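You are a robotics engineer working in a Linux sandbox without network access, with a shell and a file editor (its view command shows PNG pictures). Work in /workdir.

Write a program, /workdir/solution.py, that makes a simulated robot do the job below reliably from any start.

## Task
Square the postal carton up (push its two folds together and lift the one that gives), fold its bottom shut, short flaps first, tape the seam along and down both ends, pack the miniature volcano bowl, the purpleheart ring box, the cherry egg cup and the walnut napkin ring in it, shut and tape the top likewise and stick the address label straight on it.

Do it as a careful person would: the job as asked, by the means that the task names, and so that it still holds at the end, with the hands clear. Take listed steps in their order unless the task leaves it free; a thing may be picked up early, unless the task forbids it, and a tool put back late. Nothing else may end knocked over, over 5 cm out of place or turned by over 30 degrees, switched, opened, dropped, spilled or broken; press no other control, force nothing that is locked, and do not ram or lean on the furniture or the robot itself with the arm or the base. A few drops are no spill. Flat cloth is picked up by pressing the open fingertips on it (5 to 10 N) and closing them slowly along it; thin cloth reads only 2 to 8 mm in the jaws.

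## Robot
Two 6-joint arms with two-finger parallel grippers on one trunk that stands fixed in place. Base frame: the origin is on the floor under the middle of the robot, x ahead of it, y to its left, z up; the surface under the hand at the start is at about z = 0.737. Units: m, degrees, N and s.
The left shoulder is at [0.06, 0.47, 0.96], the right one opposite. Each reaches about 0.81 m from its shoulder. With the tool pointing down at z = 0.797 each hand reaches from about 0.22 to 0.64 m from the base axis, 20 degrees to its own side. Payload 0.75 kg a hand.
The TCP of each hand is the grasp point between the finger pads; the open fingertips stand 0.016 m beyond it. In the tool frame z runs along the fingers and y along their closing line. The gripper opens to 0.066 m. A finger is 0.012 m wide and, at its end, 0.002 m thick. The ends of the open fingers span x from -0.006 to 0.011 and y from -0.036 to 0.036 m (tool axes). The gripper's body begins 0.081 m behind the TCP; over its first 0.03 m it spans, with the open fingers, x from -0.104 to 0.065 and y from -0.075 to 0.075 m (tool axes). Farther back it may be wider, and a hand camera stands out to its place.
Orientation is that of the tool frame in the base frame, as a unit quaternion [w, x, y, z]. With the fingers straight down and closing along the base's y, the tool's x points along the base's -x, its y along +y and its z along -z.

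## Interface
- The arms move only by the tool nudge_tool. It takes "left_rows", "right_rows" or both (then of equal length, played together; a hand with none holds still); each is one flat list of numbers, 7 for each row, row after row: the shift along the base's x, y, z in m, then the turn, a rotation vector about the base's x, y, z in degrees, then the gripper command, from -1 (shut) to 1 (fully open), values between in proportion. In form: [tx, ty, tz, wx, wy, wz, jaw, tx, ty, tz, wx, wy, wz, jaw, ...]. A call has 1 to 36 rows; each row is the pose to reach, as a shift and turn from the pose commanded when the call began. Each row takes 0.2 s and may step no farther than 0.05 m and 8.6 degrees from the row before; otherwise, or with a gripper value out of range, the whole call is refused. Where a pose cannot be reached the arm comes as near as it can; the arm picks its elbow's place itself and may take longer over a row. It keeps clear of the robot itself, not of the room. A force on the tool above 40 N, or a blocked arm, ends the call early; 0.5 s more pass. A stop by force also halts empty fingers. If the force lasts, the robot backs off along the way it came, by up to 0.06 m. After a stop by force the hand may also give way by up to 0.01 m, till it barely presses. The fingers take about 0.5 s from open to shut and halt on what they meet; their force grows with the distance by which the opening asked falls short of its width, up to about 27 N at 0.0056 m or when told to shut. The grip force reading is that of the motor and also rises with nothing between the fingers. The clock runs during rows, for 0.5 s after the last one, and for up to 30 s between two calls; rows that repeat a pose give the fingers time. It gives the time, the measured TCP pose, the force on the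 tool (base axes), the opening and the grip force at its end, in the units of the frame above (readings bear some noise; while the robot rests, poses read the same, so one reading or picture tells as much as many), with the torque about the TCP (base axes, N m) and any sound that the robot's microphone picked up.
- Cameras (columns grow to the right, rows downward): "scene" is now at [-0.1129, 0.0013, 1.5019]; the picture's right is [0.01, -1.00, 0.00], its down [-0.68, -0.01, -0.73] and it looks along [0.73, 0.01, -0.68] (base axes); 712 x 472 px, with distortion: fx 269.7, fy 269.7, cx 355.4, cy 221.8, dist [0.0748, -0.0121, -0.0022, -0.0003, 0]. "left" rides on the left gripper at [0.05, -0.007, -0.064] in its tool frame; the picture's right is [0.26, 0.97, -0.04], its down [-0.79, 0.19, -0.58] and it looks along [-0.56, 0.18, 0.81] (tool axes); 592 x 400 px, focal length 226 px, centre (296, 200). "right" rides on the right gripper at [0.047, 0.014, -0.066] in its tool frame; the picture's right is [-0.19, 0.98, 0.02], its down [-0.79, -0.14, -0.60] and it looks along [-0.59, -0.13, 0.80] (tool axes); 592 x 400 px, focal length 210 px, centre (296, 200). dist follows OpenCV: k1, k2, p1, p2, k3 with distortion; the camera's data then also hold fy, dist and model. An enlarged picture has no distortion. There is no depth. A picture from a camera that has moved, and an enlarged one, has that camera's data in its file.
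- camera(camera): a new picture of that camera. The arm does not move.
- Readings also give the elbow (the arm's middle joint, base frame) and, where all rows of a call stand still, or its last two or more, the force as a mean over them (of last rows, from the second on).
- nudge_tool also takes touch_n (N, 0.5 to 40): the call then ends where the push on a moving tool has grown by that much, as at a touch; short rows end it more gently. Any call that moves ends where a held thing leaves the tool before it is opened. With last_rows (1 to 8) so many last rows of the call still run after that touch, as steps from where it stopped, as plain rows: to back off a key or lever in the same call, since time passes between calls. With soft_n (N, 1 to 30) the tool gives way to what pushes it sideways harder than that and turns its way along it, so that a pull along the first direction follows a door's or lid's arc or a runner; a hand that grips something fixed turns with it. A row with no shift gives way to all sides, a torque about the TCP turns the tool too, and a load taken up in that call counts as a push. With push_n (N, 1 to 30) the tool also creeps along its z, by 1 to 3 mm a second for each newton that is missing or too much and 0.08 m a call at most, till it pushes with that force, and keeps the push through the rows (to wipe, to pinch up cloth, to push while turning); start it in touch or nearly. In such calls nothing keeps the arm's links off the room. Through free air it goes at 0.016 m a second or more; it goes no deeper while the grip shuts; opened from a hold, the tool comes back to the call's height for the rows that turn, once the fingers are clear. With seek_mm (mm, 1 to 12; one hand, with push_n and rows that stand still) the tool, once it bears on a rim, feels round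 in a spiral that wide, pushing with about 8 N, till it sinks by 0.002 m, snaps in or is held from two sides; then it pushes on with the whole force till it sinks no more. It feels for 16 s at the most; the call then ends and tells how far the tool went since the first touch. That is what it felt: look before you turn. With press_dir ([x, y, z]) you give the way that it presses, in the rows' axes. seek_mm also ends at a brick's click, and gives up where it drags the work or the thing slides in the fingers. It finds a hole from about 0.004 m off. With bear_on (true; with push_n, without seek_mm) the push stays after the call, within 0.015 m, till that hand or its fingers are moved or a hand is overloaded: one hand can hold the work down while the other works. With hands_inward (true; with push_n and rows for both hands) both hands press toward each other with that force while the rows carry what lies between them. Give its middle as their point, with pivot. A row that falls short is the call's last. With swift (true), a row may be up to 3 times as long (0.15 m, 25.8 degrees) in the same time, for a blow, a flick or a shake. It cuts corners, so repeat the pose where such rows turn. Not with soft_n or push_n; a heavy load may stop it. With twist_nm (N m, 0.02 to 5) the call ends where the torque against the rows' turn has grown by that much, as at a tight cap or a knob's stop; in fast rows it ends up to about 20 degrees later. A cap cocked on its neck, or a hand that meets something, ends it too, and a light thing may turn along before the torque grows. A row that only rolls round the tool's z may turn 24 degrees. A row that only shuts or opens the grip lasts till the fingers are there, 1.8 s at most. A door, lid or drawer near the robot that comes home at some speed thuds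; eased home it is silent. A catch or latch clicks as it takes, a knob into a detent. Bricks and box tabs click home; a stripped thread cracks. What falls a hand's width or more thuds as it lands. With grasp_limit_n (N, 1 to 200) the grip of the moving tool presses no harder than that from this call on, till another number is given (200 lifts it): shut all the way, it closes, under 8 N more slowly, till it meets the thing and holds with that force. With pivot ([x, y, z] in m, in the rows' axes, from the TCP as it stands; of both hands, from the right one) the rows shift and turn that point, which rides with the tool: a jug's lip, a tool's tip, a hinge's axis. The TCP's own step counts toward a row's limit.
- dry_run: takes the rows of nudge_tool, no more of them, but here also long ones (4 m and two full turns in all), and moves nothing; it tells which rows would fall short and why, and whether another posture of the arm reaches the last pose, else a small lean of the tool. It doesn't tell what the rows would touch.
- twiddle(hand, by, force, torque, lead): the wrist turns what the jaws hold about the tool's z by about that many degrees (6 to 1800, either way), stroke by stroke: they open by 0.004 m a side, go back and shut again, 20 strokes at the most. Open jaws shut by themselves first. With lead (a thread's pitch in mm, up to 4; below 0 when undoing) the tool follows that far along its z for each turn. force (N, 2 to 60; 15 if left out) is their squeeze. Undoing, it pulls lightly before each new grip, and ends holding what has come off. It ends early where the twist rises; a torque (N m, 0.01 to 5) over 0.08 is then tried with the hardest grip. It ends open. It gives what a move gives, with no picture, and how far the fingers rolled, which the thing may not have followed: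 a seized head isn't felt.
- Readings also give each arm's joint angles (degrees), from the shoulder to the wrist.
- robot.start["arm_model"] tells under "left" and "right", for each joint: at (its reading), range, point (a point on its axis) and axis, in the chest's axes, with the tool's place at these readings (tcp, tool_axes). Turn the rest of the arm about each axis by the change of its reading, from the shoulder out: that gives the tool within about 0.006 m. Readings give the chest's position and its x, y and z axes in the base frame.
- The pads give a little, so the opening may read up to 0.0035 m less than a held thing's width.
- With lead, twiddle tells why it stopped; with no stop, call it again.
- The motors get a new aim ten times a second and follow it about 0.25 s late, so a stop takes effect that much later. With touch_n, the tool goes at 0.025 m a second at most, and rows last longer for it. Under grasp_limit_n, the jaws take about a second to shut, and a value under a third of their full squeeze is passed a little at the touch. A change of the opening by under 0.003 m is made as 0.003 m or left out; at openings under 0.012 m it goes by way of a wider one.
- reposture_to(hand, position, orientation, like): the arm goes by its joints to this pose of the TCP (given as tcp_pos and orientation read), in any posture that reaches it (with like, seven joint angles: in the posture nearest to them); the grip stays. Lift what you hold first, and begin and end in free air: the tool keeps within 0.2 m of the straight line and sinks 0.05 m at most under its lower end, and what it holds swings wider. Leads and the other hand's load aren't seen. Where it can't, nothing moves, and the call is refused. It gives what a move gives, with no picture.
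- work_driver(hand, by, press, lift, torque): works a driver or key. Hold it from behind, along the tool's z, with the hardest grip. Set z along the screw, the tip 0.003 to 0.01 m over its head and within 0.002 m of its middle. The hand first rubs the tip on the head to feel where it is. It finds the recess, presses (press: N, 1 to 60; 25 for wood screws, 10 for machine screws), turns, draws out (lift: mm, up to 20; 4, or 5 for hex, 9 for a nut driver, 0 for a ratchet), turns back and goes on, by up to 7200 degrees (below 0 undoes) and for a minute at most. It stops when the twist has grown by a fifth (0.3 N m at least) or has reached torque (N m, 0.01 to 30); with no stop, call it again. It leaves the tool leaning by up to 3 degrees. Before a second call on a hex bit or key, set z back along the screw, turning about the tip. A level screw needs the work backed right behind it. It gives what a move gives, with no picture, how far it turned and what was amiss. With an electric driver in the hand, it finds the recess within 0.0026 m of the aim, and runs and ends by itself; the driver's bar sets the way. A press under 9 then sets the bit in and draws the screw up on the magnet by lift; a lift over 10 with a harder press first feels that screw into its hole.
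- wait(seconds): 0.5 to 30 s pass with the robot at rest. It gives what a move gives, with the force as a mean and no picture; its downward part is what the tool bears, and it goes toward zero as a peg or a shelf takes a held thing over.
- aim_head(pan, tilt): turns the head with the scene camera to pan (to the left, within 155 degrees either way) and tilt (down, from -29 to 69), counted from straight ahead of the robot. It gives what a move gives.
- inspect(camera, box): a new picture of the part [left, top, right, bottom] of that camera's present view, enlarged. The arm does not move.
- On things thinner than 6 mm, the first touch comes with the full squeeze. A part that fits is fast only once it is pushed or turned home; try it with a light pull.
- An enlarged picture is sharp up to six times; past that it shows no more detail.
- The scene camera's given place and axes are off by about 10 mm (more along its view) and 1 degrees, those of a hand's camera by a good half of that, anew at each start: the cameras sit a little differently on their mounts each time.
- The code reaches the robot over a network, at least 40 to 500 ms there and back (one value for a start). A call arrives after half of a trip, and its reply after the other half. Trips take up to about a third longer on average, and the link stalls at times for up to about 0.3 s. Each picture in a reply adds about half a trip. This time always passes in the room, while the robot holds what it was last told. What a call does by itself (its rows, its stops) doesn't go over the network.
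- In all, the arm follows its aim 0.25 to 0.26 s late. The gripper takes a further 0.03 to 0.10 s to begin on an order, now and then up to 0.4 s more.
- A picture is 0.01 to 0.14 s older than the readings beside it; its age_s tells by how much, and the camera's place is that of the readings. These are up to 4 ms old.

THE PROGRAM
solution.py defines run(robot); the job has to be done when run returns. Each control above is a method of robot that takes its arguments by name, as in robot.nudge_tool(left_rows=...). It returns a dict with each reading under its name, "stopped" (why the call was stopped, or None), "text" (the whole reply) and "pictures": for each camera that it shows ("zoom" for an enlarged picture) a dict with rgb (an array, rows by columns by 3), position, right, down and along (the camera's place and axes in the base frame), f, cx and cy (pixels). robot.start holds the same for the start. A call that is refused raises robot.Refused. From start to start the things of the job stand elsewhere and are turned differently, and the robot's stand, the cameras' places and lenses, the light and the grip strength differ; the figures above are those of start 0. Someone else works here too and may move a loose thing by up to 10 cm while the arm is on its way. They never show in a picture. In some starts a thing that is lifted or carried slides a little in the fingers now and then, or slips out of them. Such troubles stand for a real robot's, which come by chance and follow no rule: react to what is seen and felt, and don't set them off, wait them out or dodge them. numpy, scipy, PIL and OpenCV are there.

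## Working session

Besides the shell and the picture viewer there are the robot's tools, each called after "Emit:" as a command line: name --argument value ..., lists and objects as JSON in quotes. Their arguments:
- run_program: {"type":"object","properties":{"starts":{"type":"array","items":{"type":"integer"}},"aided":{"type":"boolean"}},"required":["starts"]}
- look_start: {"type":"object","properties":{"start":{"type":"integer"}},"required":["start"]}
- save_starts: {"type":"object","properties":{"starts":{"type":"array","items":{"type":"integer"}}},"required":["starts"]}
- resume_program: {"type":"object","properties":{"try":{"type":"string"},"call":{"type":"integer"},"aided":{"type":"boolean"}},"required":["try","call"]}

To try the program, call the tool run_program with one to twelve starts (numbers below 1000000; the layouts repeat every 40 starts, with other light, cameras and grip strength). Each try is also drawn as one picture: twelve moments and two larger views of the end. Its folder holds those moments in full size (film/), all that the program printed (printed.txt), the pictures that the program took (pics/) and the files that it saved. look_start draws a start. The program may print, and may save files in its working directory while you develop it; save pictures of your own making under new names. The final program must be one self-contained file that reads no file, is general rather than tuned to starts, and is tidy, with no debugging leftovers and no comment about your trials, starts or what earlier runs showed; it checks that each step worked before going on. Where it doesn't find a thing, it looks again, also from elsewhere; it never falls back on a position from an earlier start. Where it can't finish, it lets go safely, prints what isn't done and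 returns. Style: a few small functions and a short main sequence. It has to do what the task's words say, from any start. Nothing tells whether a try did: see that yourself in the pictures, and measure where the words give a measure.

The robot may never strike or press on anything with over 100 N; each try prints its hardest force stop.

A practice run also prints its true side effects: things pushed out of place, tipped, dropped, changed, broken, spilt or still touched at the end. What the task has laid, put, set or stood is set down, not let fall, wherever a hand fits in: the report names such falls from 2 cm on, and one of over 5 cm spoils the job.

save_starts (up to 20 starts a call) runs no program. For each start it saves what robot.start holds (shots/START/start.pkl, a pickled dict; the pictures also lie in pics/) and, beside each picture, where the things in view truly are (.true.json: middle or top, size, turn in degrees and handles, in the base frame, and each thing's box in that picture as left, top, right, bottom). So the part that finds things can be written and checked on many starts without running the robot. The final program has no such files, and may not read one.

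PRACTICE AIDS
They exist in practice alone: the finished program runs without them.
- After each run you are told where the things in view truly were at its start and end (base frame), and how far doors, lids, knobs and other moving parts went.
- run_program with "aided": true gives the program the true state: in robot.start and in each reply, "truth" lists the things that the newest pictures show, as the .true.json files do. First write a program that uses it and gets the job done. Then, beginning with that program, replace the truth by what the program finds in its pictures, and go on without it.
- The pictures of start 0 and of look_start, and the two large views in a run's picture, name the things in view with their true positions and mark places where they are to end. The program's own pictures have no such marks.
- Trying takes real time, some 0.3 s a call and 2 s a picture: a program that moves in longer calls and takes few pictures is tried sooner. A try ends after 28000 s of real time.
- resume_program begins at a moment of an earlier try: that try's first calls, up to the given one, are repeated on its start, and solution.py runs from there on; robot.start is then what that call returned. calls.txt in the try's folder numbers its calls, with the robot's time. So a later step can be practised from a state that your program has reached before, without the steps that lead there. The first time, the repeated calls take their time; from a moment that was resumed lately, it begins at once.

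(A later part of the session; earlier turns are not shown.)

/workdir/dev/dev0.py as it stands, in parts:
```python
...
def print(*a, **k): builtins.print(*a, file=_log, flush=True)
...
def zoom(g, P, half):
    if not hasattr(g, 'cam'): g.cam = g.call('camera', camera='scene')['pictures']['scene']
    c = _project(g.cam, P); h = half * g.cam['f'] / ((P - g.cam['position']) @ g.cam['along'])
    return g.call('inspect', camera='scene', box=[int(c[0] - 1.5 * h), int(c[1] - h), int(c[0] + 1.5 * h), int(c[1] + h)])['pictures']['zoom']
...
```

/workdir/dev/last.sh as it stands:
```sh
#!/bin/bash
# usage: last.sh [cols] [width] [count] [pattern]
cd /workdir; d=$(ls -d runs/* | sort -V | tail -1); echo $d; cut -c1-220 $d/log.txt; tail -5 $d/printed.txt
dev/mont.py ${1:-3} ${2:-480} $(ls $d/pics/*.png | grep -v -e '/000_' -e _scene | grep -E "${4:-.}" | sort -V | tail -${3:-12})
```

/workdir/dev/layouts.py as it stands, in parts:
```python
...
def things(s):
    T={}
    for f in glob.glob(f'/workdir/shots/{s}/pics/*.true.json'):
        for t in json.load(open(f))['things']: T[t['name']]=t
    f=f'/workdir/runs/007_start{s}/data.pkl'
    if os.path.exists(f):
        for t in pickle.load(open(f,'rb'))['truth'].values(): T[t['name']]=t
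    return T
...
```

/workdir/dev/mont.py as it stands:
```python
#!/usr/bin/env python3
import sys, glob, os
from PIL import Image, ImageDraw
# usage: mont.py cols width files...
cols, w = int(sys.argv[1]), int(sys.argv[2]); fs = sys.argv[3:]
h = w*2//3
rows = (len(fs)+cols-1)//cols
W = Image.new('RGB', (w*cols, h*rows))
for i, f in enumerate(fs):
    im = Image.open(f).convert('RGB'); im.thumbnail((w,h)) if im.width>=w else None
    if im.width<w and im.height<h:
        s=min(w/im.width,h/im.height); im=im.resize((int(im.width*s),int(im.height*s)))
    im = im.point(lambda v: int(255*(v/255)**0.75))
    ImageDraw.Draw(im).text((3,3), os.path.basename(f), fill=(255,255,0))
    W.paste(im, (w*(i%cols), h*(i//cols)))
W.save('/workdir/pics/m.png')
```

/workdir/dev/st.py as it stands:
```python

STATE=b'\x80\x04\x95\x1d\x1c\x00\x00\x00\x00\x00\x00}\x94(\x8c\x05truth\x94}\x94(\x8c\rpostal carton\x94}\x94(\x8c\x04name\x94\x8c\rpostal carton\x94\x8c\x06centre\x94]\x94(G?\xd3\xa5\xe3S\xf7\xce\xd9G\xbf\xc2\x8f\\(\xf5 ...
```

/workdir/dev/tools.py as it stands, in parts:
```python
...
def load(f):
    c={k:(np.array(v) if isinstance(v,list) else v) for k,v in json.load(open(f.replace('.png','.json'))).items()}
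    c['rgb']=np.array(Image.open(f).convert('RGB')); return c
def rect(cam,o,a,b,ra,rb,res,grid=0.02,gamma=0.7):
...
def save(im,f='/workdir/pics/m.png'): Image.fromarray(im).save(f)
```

Emit:
resume_program --try "037_start18" --call 136 --aided true

```text
start 18: the program ran to its end; ended at 345 s after 18 calls; force stops 0; side effects: pk carton back bottom is still touched; pk carton front bottom is still touched; pk gun is still touched; picture: runs/041_start18/film.png
truly, at the start (base frame, m): postal carton middle [0.412, -0.072, 0.746], turned -111.0 degrees; miniature volcano bowl middle [0.454, 0.081, 0.755], turned 130.0 degrees; postal carton inside top [0.37, -0.057, 0.822], turned -111.0 degrees; purpleheart ring box middle [0.403, 0.127, 0.764], turned -103.0 degrees; cherry egg cup middle [0.287, 0.081, 0.763], turned 120.0 degrees; walnut napkin ring middle [0.451, 0.211, 0.761], turned -16.0 degrees; address label middle [0.581, 0.16, 0.819], turned -106.0 degrees; postal carton back bottom flap middle [0.276, -0.181, 0.755], turned to 0.0 degrees (shut 90.0, open 0.0); postal carton back wall middle [0.359, -0.213, 0.755], turned to 178.0 degrees (shut 90.0, open 0.0); postal carton front bottom flap middle [0.329, -0.041, 0.746], turned to 0.0 degrees (shut 90.0, open 0.0); postal carton left bottom flap middle [0.343, -0.014, 0.752], turned to 0.0 degrees (shut 90.0, open 0.0); postal carton left wall middle [0.423, -0.044, 0.752], turned to 2.0 degrees (shut 90.0, open 0.0); jaw screw middle [0.369, 0.294, 0.778], turned -169.0 degrees; postal carton back top flap middle [0.442, -0.244, 0.755], turned to 0.0 degrees (shut 90.0, open 0.0); postal carton front top flap middle [0.495, -0.104, 0.746], turned to 0.0 degrees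 (shut 90.0, open 0.0); jaw screw middle [0.414, 0.303, 0.778], turned -169.0 degrees
truly, at the end (base frame, m): postal carton middle [0.307, -0.145, 0.87], turned -64.0 degrees; miniature volcano bowl middle [0.454, 0.083, 0.755], turned 131.0 degrees; postal carton inside top [0.376, -0.111, 0.915], turned -64.0 degrees; purpleheart ring box middle [0.403, 0.127, 0.764], turned -103.0 degrees; cherry egg cup middle [0.287, 0.081, 0.763], turned 120.0 degrees; walnut napkin ring middle [0.451, 0.211, 0.761], turned -16.0 degrees; postal carton left bottom flap middle [0.346, -0.052, 0.915], turned to 93.4 degrees (shut 90.0, open 0.0); postal carton front bottom flap middle [0.342, -0.128, 0.921], turned to 90.4 degrees (shut 90.0, open 0.0); postal carton left wall middle [0.33, -0.017, 0.87], turned to 88.0 degrees (shut 90.0, open 0.0); postal carton back bottom flap middle [0.413, -0.098, 0.921], turned to 89.3 degrees (shut 90.0, open 0.0); red tape gun middle [0.488, -0.36, 0.971], turned 115.0 degrees; postal carton back wall middle [0.447, -0.081, 0.87], turned to 92.0 degrees (shut 90.0, open 0.0); postal carton right bottom flap middle [0.409, -0.174, 0.916], turned to 91.6 degrees (shut 90.0, open 0.0); postal carton left top flap middle [0.33, -0.017, 0.785], turned to 0.0 degrees (shut 90.0, open 0.0); postal carton front top flap middle [0.308, -0.145, 0.782], turned to 0.4 degrees (shut 90.0, open 0.0); postal carton right wall middle [0.425, -0.209, 0.87], turned to 88.0 degrees (shut 90.0, open 0.0)
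truly, parts that move: postal carton back bottom flap turns from 90 (shut) to 0 (open) degrees: 0 at the start, 0 to 89.3 on the way, 89.3 at the end; postal carton back wall turns from 90 (shut) to 0 (open) degrees: 178 at the start, 92 to 178 on the way, 92 at the end; postal carton front bottom flap turns from 90 (shut) to 0 (open) degrees: 0 at the start, 0 to 90.4 on the way, 90.4 at the end; postal carton left bottom flap turns from 90 (shut) to 0 (open) degrees: 0 at the start, 0 to 93.4 on the way, 93.4 at the end; postal carton left wall turns from 90 (shut) to 0 (open) degrees: 2 at the start, 2 to 88 on the way, 88 at the end; postal carton back top flap turns from 90 (shut) to 0 (open) degrees: 0 at the start, 0 to 0 on the way, 0 at the end; postal carton front top flap turns from 90 (shut) to 0 (open) degrees: 0 at the start, 0 to 0.4 on the way, 0.4 at the end; postal carton right bottom flap turns from 90 (shut) to 0 (open) degrees: 91.6 at the start, 91.6 to 91.6 on the way, 91.6 at the end
```

```bash
cd /workdir; dev/last.sh 5 300 9 | grep -v ' T '; d=$(ls -d runs/* | sort -V | tail -1); dev/mont.py 2 700 runs/037_start18/pics/184_zoom.png $(ls $d/pics/*zoom.png | tail -1)
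```

```text
runs/041_start18
  roller(box) -134 0 -23 phi 0 skew,roll -1 -0 in tool 147 31 142 -1 -47 -0
  roller(box) -121 -1 -24 phi -1 skew,roll -0 -0 in tool 147 30 143 -0 -48 -0
[140] r tip 458 -237 1092 err 1 -1 2 rot -1 -1 0 F -3 -6 -7 gap 21.7 q 34 -8 101 -11 46 15
  ! 141 ['heard: rip']
  roller(box) -120 -2 -27 phi -5 skew,roll -1 -0 in tool 148 20 144 0 -48 -3
[142] r tip 453 -225 1092 err 2 -2 1 rot -1 -1 1 F -1 -9 -6 gap 22.1 q 36 -8 100 -14 46 17
  roller(box) -120 -1 -27 phi -8 skew,roll -1 -0 in tool 149 8 145 2 -47 -6
[144] r tip 448 -213 1092 err 1 -0 2 rot -1 -1 1 F -0 -8 -5 gap 23.3 q 39 -7 100 -16 47 20
  roller(box) -138 -10 -23 phi 39 skew,roll 1 -2 in tool 137 33 146 -1 -49 -1
  roller(box) -121 2 -27 phi 40 skew,roll 0 0 in tool 137 33 147 -0 -50 -0
[148] r tip 502 -349 1020 err -1 -3 -0 rot -1 -0 0 F 7 -5 -5 gap 21.7 q -5 4 107 59 58 -42
  roller(box) -121 2 -31 phi 38 skew,roll 0 0 in tool 138 29 146 -0 -49 -2
[150] r tip 501 -344 1020 err 1 -5 0 rot -1 -1 -0 F 9 -7 -4 gap 21.9 q -4 3 108 59 57 -41
  ! 151 ['heard: rip']
  roller(box) -121 3 -40 phi 34 skew,roll -1 -1 in tool 140 17 147 0 -49 -5
[152] r tip 498 -335 1021 err -1 -1 1 rot -1 -1 1 F 10 -6 -4 gap 23.0 q -2 2 109 59 56 -41
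  roller(box) -147 2 -36 phi 36 skew,roll -1 -1 in tool 140 22 147 -0 -49 -4
[154] r tip 512 -365 1020 err -0 0 -0 rot -0 -1 1 F -7 1 -5 gap 22.3 q -7 6 105 59 61 -43
```

View /workdir/pics/m.png

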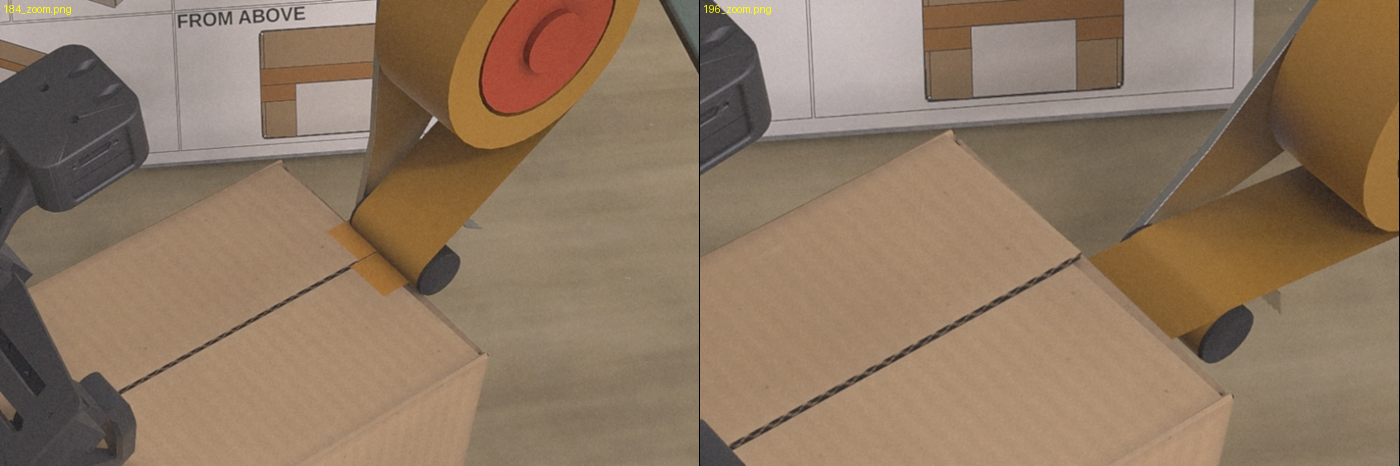

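```bash
cd /workdir
cat > dev/rc.py <<'E'
import pickle,glob
def calls(r):
    f=open(glob.glob(f'/workdir/runs/{r}*')[0]+'/calls.pkl','rb'); o=[]
    while True:
        try: o.append(pickle.load(f))
        except EOFError: return o
E
cd dev; python3 - <<'E'
from rc import *; import numpy as np
d=np.array([-.44,.9,0]); n=np.cross([0,0,1],d)
for r in ('041','040','038'):
  print(r)
  for name,k,x in calls(r):
    if name=='nudge_tool' and 'right_rows' in k: F=np.array(x['right_contact_force']); M=np.array(x['right_moment']); print(f" Fd {F@d:.1f} Fz {F[2]:.1f} Mn {M@n:.2f} grip {x['right_grip_force']} gap {x['right_finger_gap']}",x.get('heard',''),end=' |')
E
```

```text
041
 Fd -0.8 Fz -7.0 Mn -0.07 grip 30.5 gap 0.0217  | Fd -3.5 Fz -6.9 Mn 0.45 grip 30.7 gap 0.0217  | Fd -7.6 Fz -6.5 Mn 0.90 grip 31.0 gap 0.0221 rip | Fd -7.3 Fz -4.8 Mn 1.17 grip 31.0 gap 0.0233  | Fd 1.5 Fz -0.5 Mn -0.14 grip 31.0 gap 0.0217  | Fd 4.3 Fz -5.3 Mn 0.26 grip 31.2 gap 0.0217  | Fd -7.5 Fz -5.0 Mn 0.39 grip 30.4 gap 0.0217  | Fd -10.1 Fz -3.7 Mn 0.81 grip 30.6 gap 0.0219  | Fd -10.3 Fz -4.1 Mn 1.05 grip 31.1 gap 0.023 rip | Fd 4.0 Fz -4.6 Mn 0.09 grip 31.6 gap 0.0223  |040
 Fd 0.6 Fz -1.6 Mn -0.02 grip 30.7 gap 0.0217  | Fd -2.6 Fz -4.9 Mn 0.33 grip 31.0 gap 0.0217  | Fd -5.2 Fz -5.9 Mn 0.73 grip 30.9 gap 0.0217  | Fd 1.0 Fz -8.4 Mn -0.05 grip 31.4 gap 0.0217  | Fd -1.9 Fz -4.7 Mn 0.19 grip 31.0 gap 0.0217  | Fd -3.2 Fz -7.8 Mn 0.73 grip 31.2 gap 0.0218  | Fd 1.4 Fz -7.6 Mn -0.05 grip 31.0 gap 0.0218  | Fd -2.2 Fz -6.0 Mn 0.22 grip 31.5 gap 0.0218  | Fd -5.7 Fz -7.0 Mn 0.65 grip 31.7 gap 0.0218  | Fd 0.8 Fz -7.5 Mn -0.08 grip 30.7 gap 0.0218  | Fd -1.9 Fz -6.2 Mn 0.17 grip 30.9 gap 0.0218  | Fd -4.6 Fz -8.8 Mn 0.68 grip 31.2 gap 0.0218  | Fd 1.8 Fz -6.3 Mn -0.06 grip 31.2 gap 0.0218  |038
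 Fd -1.9 Fz -3.4 Mn -0.14 grip 30.7 gap 0.0217 rip | Fd -2.6 Fz -3.4 Mn -0.16 grip 31.0 gap 0.0217 rip, rip | Fd -3.3 Fz -3.2 Mn -0.19 grip 31.0 gap 0.0217 rip | Fd -4.5 Fz -2.5 Mn -0.20 grip 30.6 gap 0.0217 rip, rip | Fd -4.8 Fz -2.6 Mn -0.27 grip 31.0 gap 0.0217 rip |
```

```bash
cd /workdir
cd dev; python3 layouts.py; python3 - <<'E'
from layouts import *
for s in range(20):
    T=things(s); f=lambda k:next((f"({t['centre'][0]*100:.0f},{t['centre'][1]*100:.0f}"+(f",{t['yaw']:.0f})" if k in('gun','label','postal carton') else ')') for n,t in T.items() if (n==k if 'postal' in k else k in n)),'-')
    print(s,*[f(k) for k in('postal carton','gun','label','volcano','ring box','egg','napkin')])
E
```

```text
['red tape gun', 'address label', 'duster', 'chuck jaws leaflet', 'dovetail jaw', 'jaw screw', 'purpleheart ring box', 'miniature volcano bowl', 'red hex key', 'carton leaflet', 'label feeder', 'cherry egg cup', 'screw rack', 'walnut napkin ring']
0 (47,-11,-94) - (61,5,-82) (36,16) (35,9) (47,11) (29,-4)
1 (47,-7,-71) (50,-38,-14) (56,17,-98) (30,24) (32,16) (39,23) (42,11)
2 (39,-5,-85) (49,-38,50) (53,15,-113) (38,9) (29,20) (32,11) (35,18)
3 (42,-18,-74) (38,-53,11) (57,1,-90) (33,14) (48,2) (40,12) (38,-1)
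4 (36,-16,-87) - (61,7,-100) (43,12) (46,5) (50,15) (31,-1)
5 (40,-4,-73) (46,-35,6) (62,20,-100) (50,18) (40,14) (47,27) (36,23)
6 (48,-12,-95) (48,-48,37) (62,6,-95) (38,15) (39,3) (48,0) (48,11)
7 (47,-12,-75) - (58,11,-76) (46,3) (30,10) (36,15) (39,4)
8 (43,-7,-60) (56,-39,4) (53,18,-66) (37,16) (40,24) (31,9) (28,19)
9 (43,-9,-97) - (55,10,-90) (30,22) (45,18) (29,3) (37,6)
10 (42,-17,-79) - (60,8,-102) (34,14) (40,3) (48,3) (45,16)
11 (50,-10,-111) (56,-41,-5) (59,15,-89) (41,19) (32,-0) (41,9) (47,9)
12 (37,-12,-87) - (55,12,-87) (46,4) (35,4) (45,13) (38,14)
13 (37,-13,-94) - (52,8,-81) (26,10) (64,-10) (39,12) (34,7)
14 (42,-8,-85) - (60,16,-87) (33,20) (29,10) (36,9) (44,19)
15 (39,-16,5) (46,-38,-22) (50,7,-90) (40,3) (37,15) (31,0) (31,15)
16 (43,-13,-89) - (54,7,-89) (27,13) (45,14) (28,3) (36,15)
17 - - (55,15,-79) (43,15) (34,18) (44,22) (31,6)
18 (41,-7,-111) (49,-45,5) (58,16,-106) (45,8) (40,13) (29,8) (45,21)
19 (34,-15,-85) - (58,1,-115) (48,8) (37,7) (29,21) (43,3)
```

View /workdir/pics/m.png

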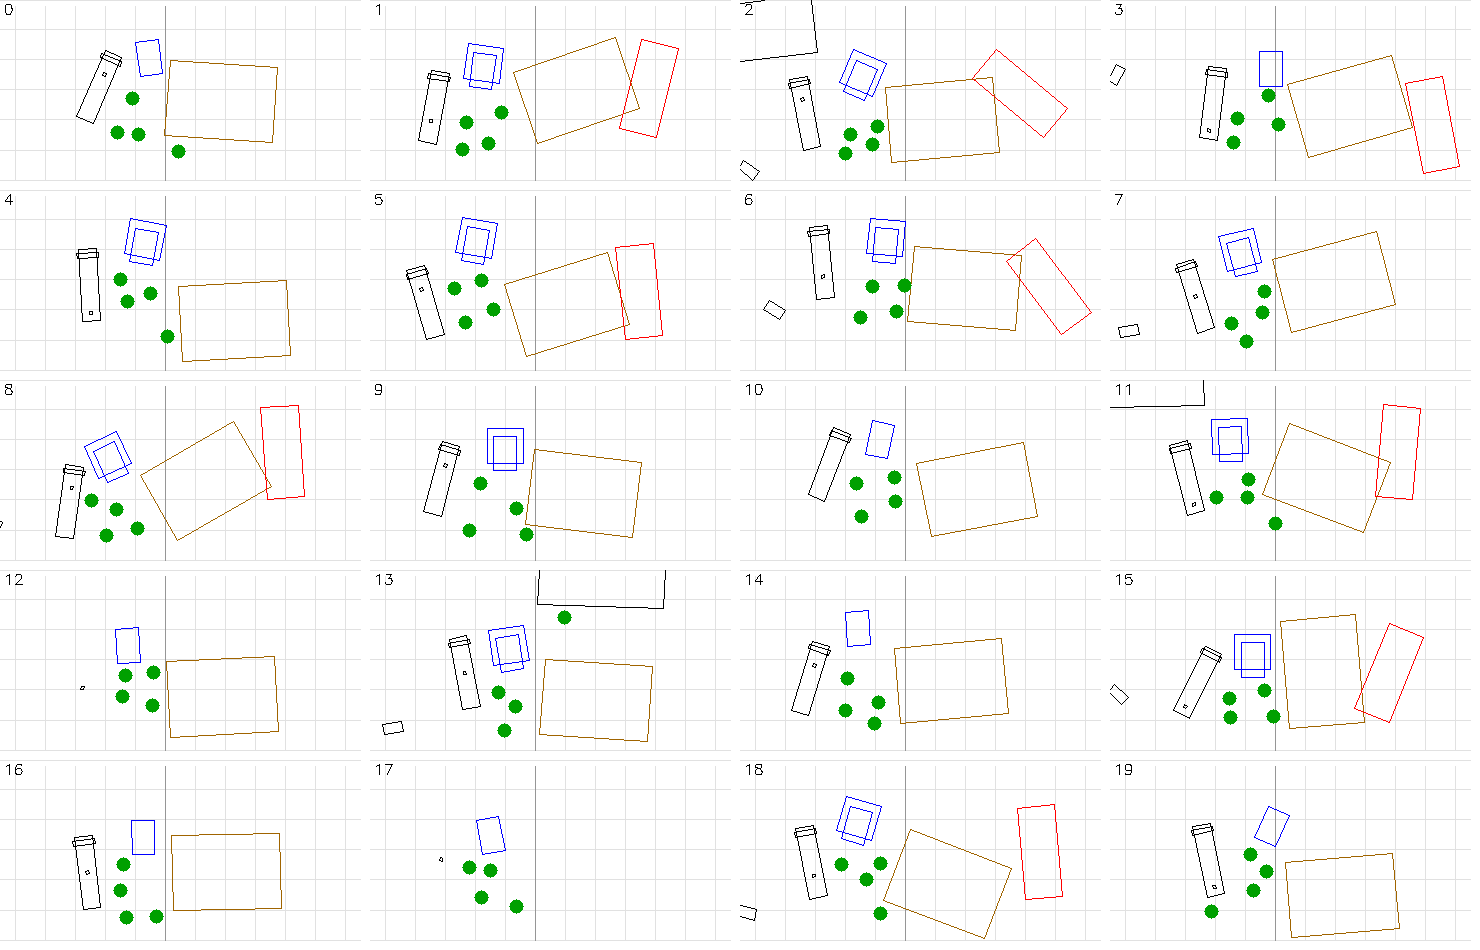

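```bash
cd /workdir/dev; python3 - <<'E'
from tools import *; from layouts import things
import glob
W=[]
for s in (1,2,3,4,5,6,7,8,11,13,15,18):
    T=things(s); z=T['walnut napkin ring']['foot_top_z'][0]
    c=load(sorted(glob.glob(f'/workdir/runs/007_start{s}/pics/*zoom.png'))[0])
    im=rect(c,np.array([0,0,z]),-Y,-X,(-.36,.66),(-.8,-.16),.0028,grid=.1)
    px=lambda p:(int((.36-p[1])/.0028),int((.8-p[0])/.0028))
    u=np.array([.94,-.342]); v=np.array([.342,.94]); m=np.array([.385,-.15])
    cv2.polylines(im,[np.array([px(m+a*.109*u+b*.079*v) for a,b in((1,1),(1,-1),(-1,-1),(-1,1))])],True,(255,0,0))
    cv2.putText(im,str(s),(330,220),0,.5,(255,255,255)); W.append(im)
save(np.vstack([np.hstack(W[i:i+4]) for i in (0,4,8)]))
E
```

```text
(no output)
```

View /workdir/pics/m.png

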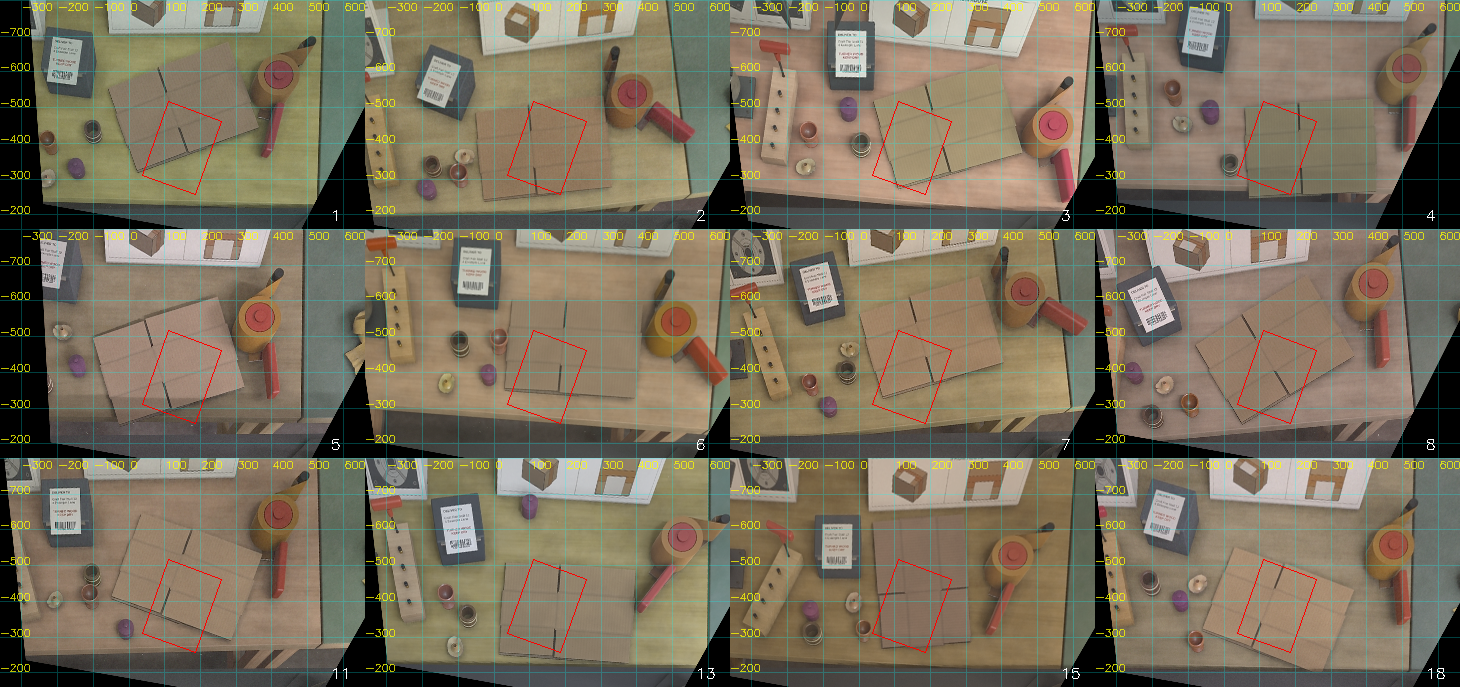

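```bash
cd /workdir; ls dev; cat dev/core.py
```

```text
core.py
core_old.py
dev0.py
e1.py
e2.py
e3.py
fl.py
gun0.py
ident.py
last.sh
layouts.py
long0.py
mk.sh
mock.py
mont.py
motion0.py
rc.py
res.py
st.py
tools.py
from collections import namedtuple
from itertools import product, takewhile

import cv2
import numpy as np
from numpy.linalg import norm
from scipy.spatial.transform import Rotation as Rot

X, Y, Z = np.eye(3)
SIDE = {"left": 1.0, "right": -1.0}


class Failed(Exception):
    """A step of the job could not be done."""


def unit(v):
    v = np.asarray(v, float)
    return v / norm(v)


def turn(axis, degrees):
    return Rot.from_rotvec(unit(axis) * np.radians(degrees)).as_matrix()


def rotvec(R):
    return np.degrees(Rot.from_matrix(R).as_rotvec())


def tool_axes(along, camera_side):
    """Tool orientation with the fingers along one vector and the camera toward the other."""
    z = unit(along)
    x = unit(camera_side - z * (z @ camera_side))
    return np.column_stack([x, np.cross(z, x), z])


DOWN = tool_axes(-Z, -X)
UPPER, FORE, HAND, KINK = 0.306, 0.300, 0.200, 11.3


def joints(side, p, R, near=None):
    """Joint angles that put the TCP at this pose, or None if it is out of reach."""
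    w = p - HAND * R[:, 2] - np.array([0.06, 0.47 * SIDE[side], 0.96])
    r, d = np.hypot(w[0], w[1]), norm(w)
    if d > UPPER + FORE - 1e-3:
        return None
    yaw = np.degrees(np.arctan2(w[1], w[0]))
    bend = np.degrees(np.arccos((d * d - UPPER ** 2 - FORE ** 2) / (2 * UPPER * FORE)))
    lean = np.degrees(np.arctan2(r, w[2]) - np.arccos((d * d + UPPER ** 2 - FORE ** 2) / (2 * UPPER * d)))
    F = turn(Z, yaw) @ turn(Y, lean + bend - 90)
    M = F.T @ R @ np.array([[0, 0, -1], [0, 1, 0], [1, 0, 0.]])
    a, b, c = Rot.from_matrix(M).as_euler("XYX", degrees=True)
    s = -SIDE[side]
    both = [np.array([s * yaw, lean - KINK, 0, bend + KINK, s * a, b, s * c])
            for a, b, c in ((a, b, c), (a % 360 - 180, -b, c % 360 - 180))]
    return both[0] if near is None else min(both, key=lambda q: np.abs(q - near).sum())


def tool_pose(side, q):
    """Pose of the TCP at these joint angles."""
    s = -SIDE[side]
    upper = turn(Z, s * q[0]) @ turn(Y, q[1] + KINK)
    fore = upper @ turn(Y, q[3] - KINK - 90)
    R = fore @ Rot.from_euler("XYX", [s * q[4], q[5], s * q[6]], degrees=True).as_matrix() @ np.array([[0, 0, 1], [0, 1, 0], [-1, 0, 0.]])
    return np.array([0.06, 0.47 * SIDE[side], 0.96]) + UPPER * upper[:, 2] + FORE * fore[:, 0] + HAND * R[:, 2], R


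LOW = np.array([-175, -104, -999, 2, -175, -105, -175.])
HIGH = np.array([175, 70, 999, 178, 175, 126, 175.])
STIFFNESS = np.array([72, 210, 1, 210, 65, 100, 7.])
SAG = np.array([0, 2.2, 0, 2.0, 4.0, 2.0, 0])
FRICTION = np.array([0.25, 0.03, 0, 0.38, 0.2, 0.1, 0.35])
LOAD_FRICTION = np.array([0, 1.15, 0, 0.3, 0.5, 0.3, 0])
OPEN, SHUT, NO_PUSH = 1.0, -1.0, np.zeros(3)
Pose = namedtuple("Pose", "p R jaw push", defaults=(None, None, None, NO_PUSH))


def tip_at(point, R, jaw=None, push=NO_PUSH):
    """The pose that puts the fingertips at a point, pushing with a force."""
    return Pose(point - 0.016 * R[:, 2], R, jaw, push)


def margin(q):
    """Degrees left to the nearest joint limit."""
    return -99.0 if q is None else float(min((q - LOW).min(), (HIGH - q).min()))


def blend(R0, R1, t):
    return Rot.from_rotvec(np.radians(rotvec(R1 @ R0.T)) * t).as_matrix() @ R0


def strides(a, b, step, swing):
    """How many rows it takes from one pose to another."""
    return max(1, int(np.ceil(max(norm(b.p - a.p) / step, norm(rotvec(b.R @ a.R.T)) / swing, norm(b.push - a.push) / 3))))


def between(a, b, count):
    return [Pose(a.p + (b.p - a.p) * t, blend(a.R, b.R, t), b.jaw, a.push + (b.push - a.push) * t)
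            for t in np.arange(1, count + 1) / count]


class Arm:
    """One arm: its readings, the pose wanted of it, and the pose commanded to get there."""

    def __init__(self, side, reading):
        self.side, self.way, self.trim = side, np.zeros(7), np.zeros((2, 7))
        self.read(reading)
        self.goal = Pose(self.p, self.R, OPEN)
        self.sent = self.command(self.goal, self.q)

    def read(self, reply):
        s = self.side
        if s + "_tcp_pos" in reply:
            self.p = np.array(reply[s + "_tcp_pos"], float)
            self.R = Rot.from_quat(np.roll(reply[s + "_orientation"], -1)).as_matrix()
            self.tip = self.p + 0.016 * self.R[:, 2]
            self.force = np.array(reply[s + "_contact_force"], float)
            self.gap = reply[s + "_finger_gap"]
            self.q = np.array(reply[s + "_joint angles"], float)

    def command(self, pose, near):
        """The pose to command so that the soft, sticky joints come to rest at the wanted one."""
        q = joints(self.side, pose.p, pose.R, near)
        if q is None:
            return pose
        moved = [tool_pose(self.side, q + 0.01 * e) for e in np.eye(7)]
        tip, mass = (np.degrees([p - pose.p + d * (R - pose.R)[:, 2] for p, R in moved]) / 0.01 for d in (0.016, -0.11))
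        q = q + SAG * mass[:, 2] + (FRICTION + LOAD_FRICTION * np.abs(mass[:, 2])) * self.way
        q = q + np.degrees(tip @ pose.push / STIFFNESS) + (self.trim * self.shares()).sum(0)
        return Pose(*tool_pose(self.side, np.clip(q, LOW + 0.3, HIGH - 0.3)), pose.jaw)

    def shares(self):
        return np.array([1 + self.way, 1 - self.way]) / 2

    def commands(self, poses):
        last, out = joints(self.side, self.goal.p, self.goal.R, self.q), []
        last = self.q if last is None else last
        for pose in poses:
            q = joints(self.side, pose.p, pose.R, last)
            if q is not None:
                self.way, last = np.clip(self.way + (q - last) / 0.15, -1, 1), q
            out.append(self.command(pose, last))
        return out

    def learn(self):
        """After a move in free air, what is missing corrects later moves, mostly those the same way."""
        wanted, got = (joints(self.side, a.p, a.R, self.q) for a in (self.goal, self))
        if wanted is not None and got is not None and abs(got[5]) > 12:
            self.trim = np.clip(self.trim + np.clip(wanted - got, -1, 1) * (0.25 + 0.5 * self.shares()), -2.5, 2.5)


class Rig:
    """The robot with its two arms."""

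    def __init__(self, robot):
        self.robot = robot
        self.left, self.right = Arm("left", robot.start), Arm("right", robot.start)

    def call(self, name, **arguments):
        reply = getattr(self.robot, name)(**arguments)
        self.left.read(reply)
        self.right.read(reply)
        return reply

    def move(self, left=None, right=None, step=0.03, swing=7.0, hold=0, free=False, **options):
        """Straight lines through poses, both hands in step; False if it was cut short."""
        plan = {arm: w if isinstance(w, list) else [w] for arm, w in ((self.left, left), (self.right, right)) if w}
        rows = {arm: [arm.goal] for arm in plan}
        for i in range(max(map(len, plan.values()))):
            aim = {arm: Pose(*(old if new is None else new for new, old in zip(w[min(i, len(w) - 1)], rows[arm][-1])))
                   for arm, w in plan.items()}
            count = max(strides(rows[arm][-1], aim[arm], step, swing) for arm in plan)
            for arm in plan:
                rows[arm] += between(rows[arm][-1], aim[arm], count)
        return self.play({arm: r[1:] + r[-1:] * hold for arm, r in rows.items()}, free, options)

    def swing(self, left=None, right=None, wrist=1, step=0.04):
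        """Through free air joint by joint, ending with the wrist bent down (1) or up (-1)."""
        ends, count = {}, 1
        for arm, pose in ((self.left, left), (self.right, right)):
            if pose:
                q = joints(arm.side, pose.p, pose.R, 999.0 * wrist * np.eye(7)[5])
                if margin(q) < 0:
                    raise Failed(f"a place is out of the {arm.side} arm's reach")
                ends[arm] = q, arm.goal.jaw if pose.jaw is None else pose.jaw
                path = [Pose(*tool_pose(arm.side, a)) for a in np.linspace(arm.q, q, 9)]
                count = max(count, *(strides(a, b, step / 8, 7.5 / 8) for a, b in zip(path, path[1:])))
        return self.play({arm: [Pose(*tool_pose(arm.side, a), jaw) for a in np.linspace(arm.q, q, count + 1)[1:]]
                          for arm, (q, jaw) in ends.items()}, True, {})

    def play(self, poses, free, options):
        rows = {arm: [(arm.goal, arm.sent)] for arm in poses}
        commands = {arm: arm.commands(poses[arm]) for arm in poses}
        for i in range(len(next(iter(poses.values())))):
            count = max(strides(rows[arm][-1][1], commands[arm][i], 0.049, 8.4) for arm in poses)
            for arm in poses:
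                rows[arm] += [(poses[arm][i], c) for c in between(rows[arm][-1][1], commands[arm][i], count)]
        rows = {arm: r[1:] for arm, r in rows.items()}
        while all(rows.values()):
            count = min(len(list(takewhile(lambda row: norm(rotvec(row[1].R @ arm.sent.R.T)) < 140, r[:36])))
                        for arm, r in rows.items())
            reply = self.call("nudge_tool", **options, **{
                arm.side + "_rows": [float(v) for _, c in r[:count] for v in (*(c.p - arm.sent.p), *rotvec(c.R @ arm.sent.R.T), c.jaw)]
                for arm, r in rows.items()})
            for arm, r in rows.items():
                arm.goal, arm.sent = r[count - 1]
                rows[arm] = r[count:]
            if reply["stopped"] or "out of reach" in reply["text"]:
                for arm in rows:
                    self.stay(arm)
                return False
        for arm in rows if free else ():
            arm.learn()
        return True

    def stay(self, arm):
        """After a move that was cut short, aim at the pose that the arm has got to."""
        arm.goal = Pose(arm.p, arm.R, arm.goal.jaw)
        arm.way = np.zeros(7)
        arm.sent = c = arm.command(arm.goal, arm.q)
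        try:
            self.call("reposture_to", hand=arm.side, position=c.p.tolist(), like=arm.q.tolist(),
                      orientation=np.roll(Rot.from_matrix(c.R).as_quat(), 1).tolist())
        except self.robot.Refused as e:
            print('  !! refused', e)
            arm.sent = arm.goal
```

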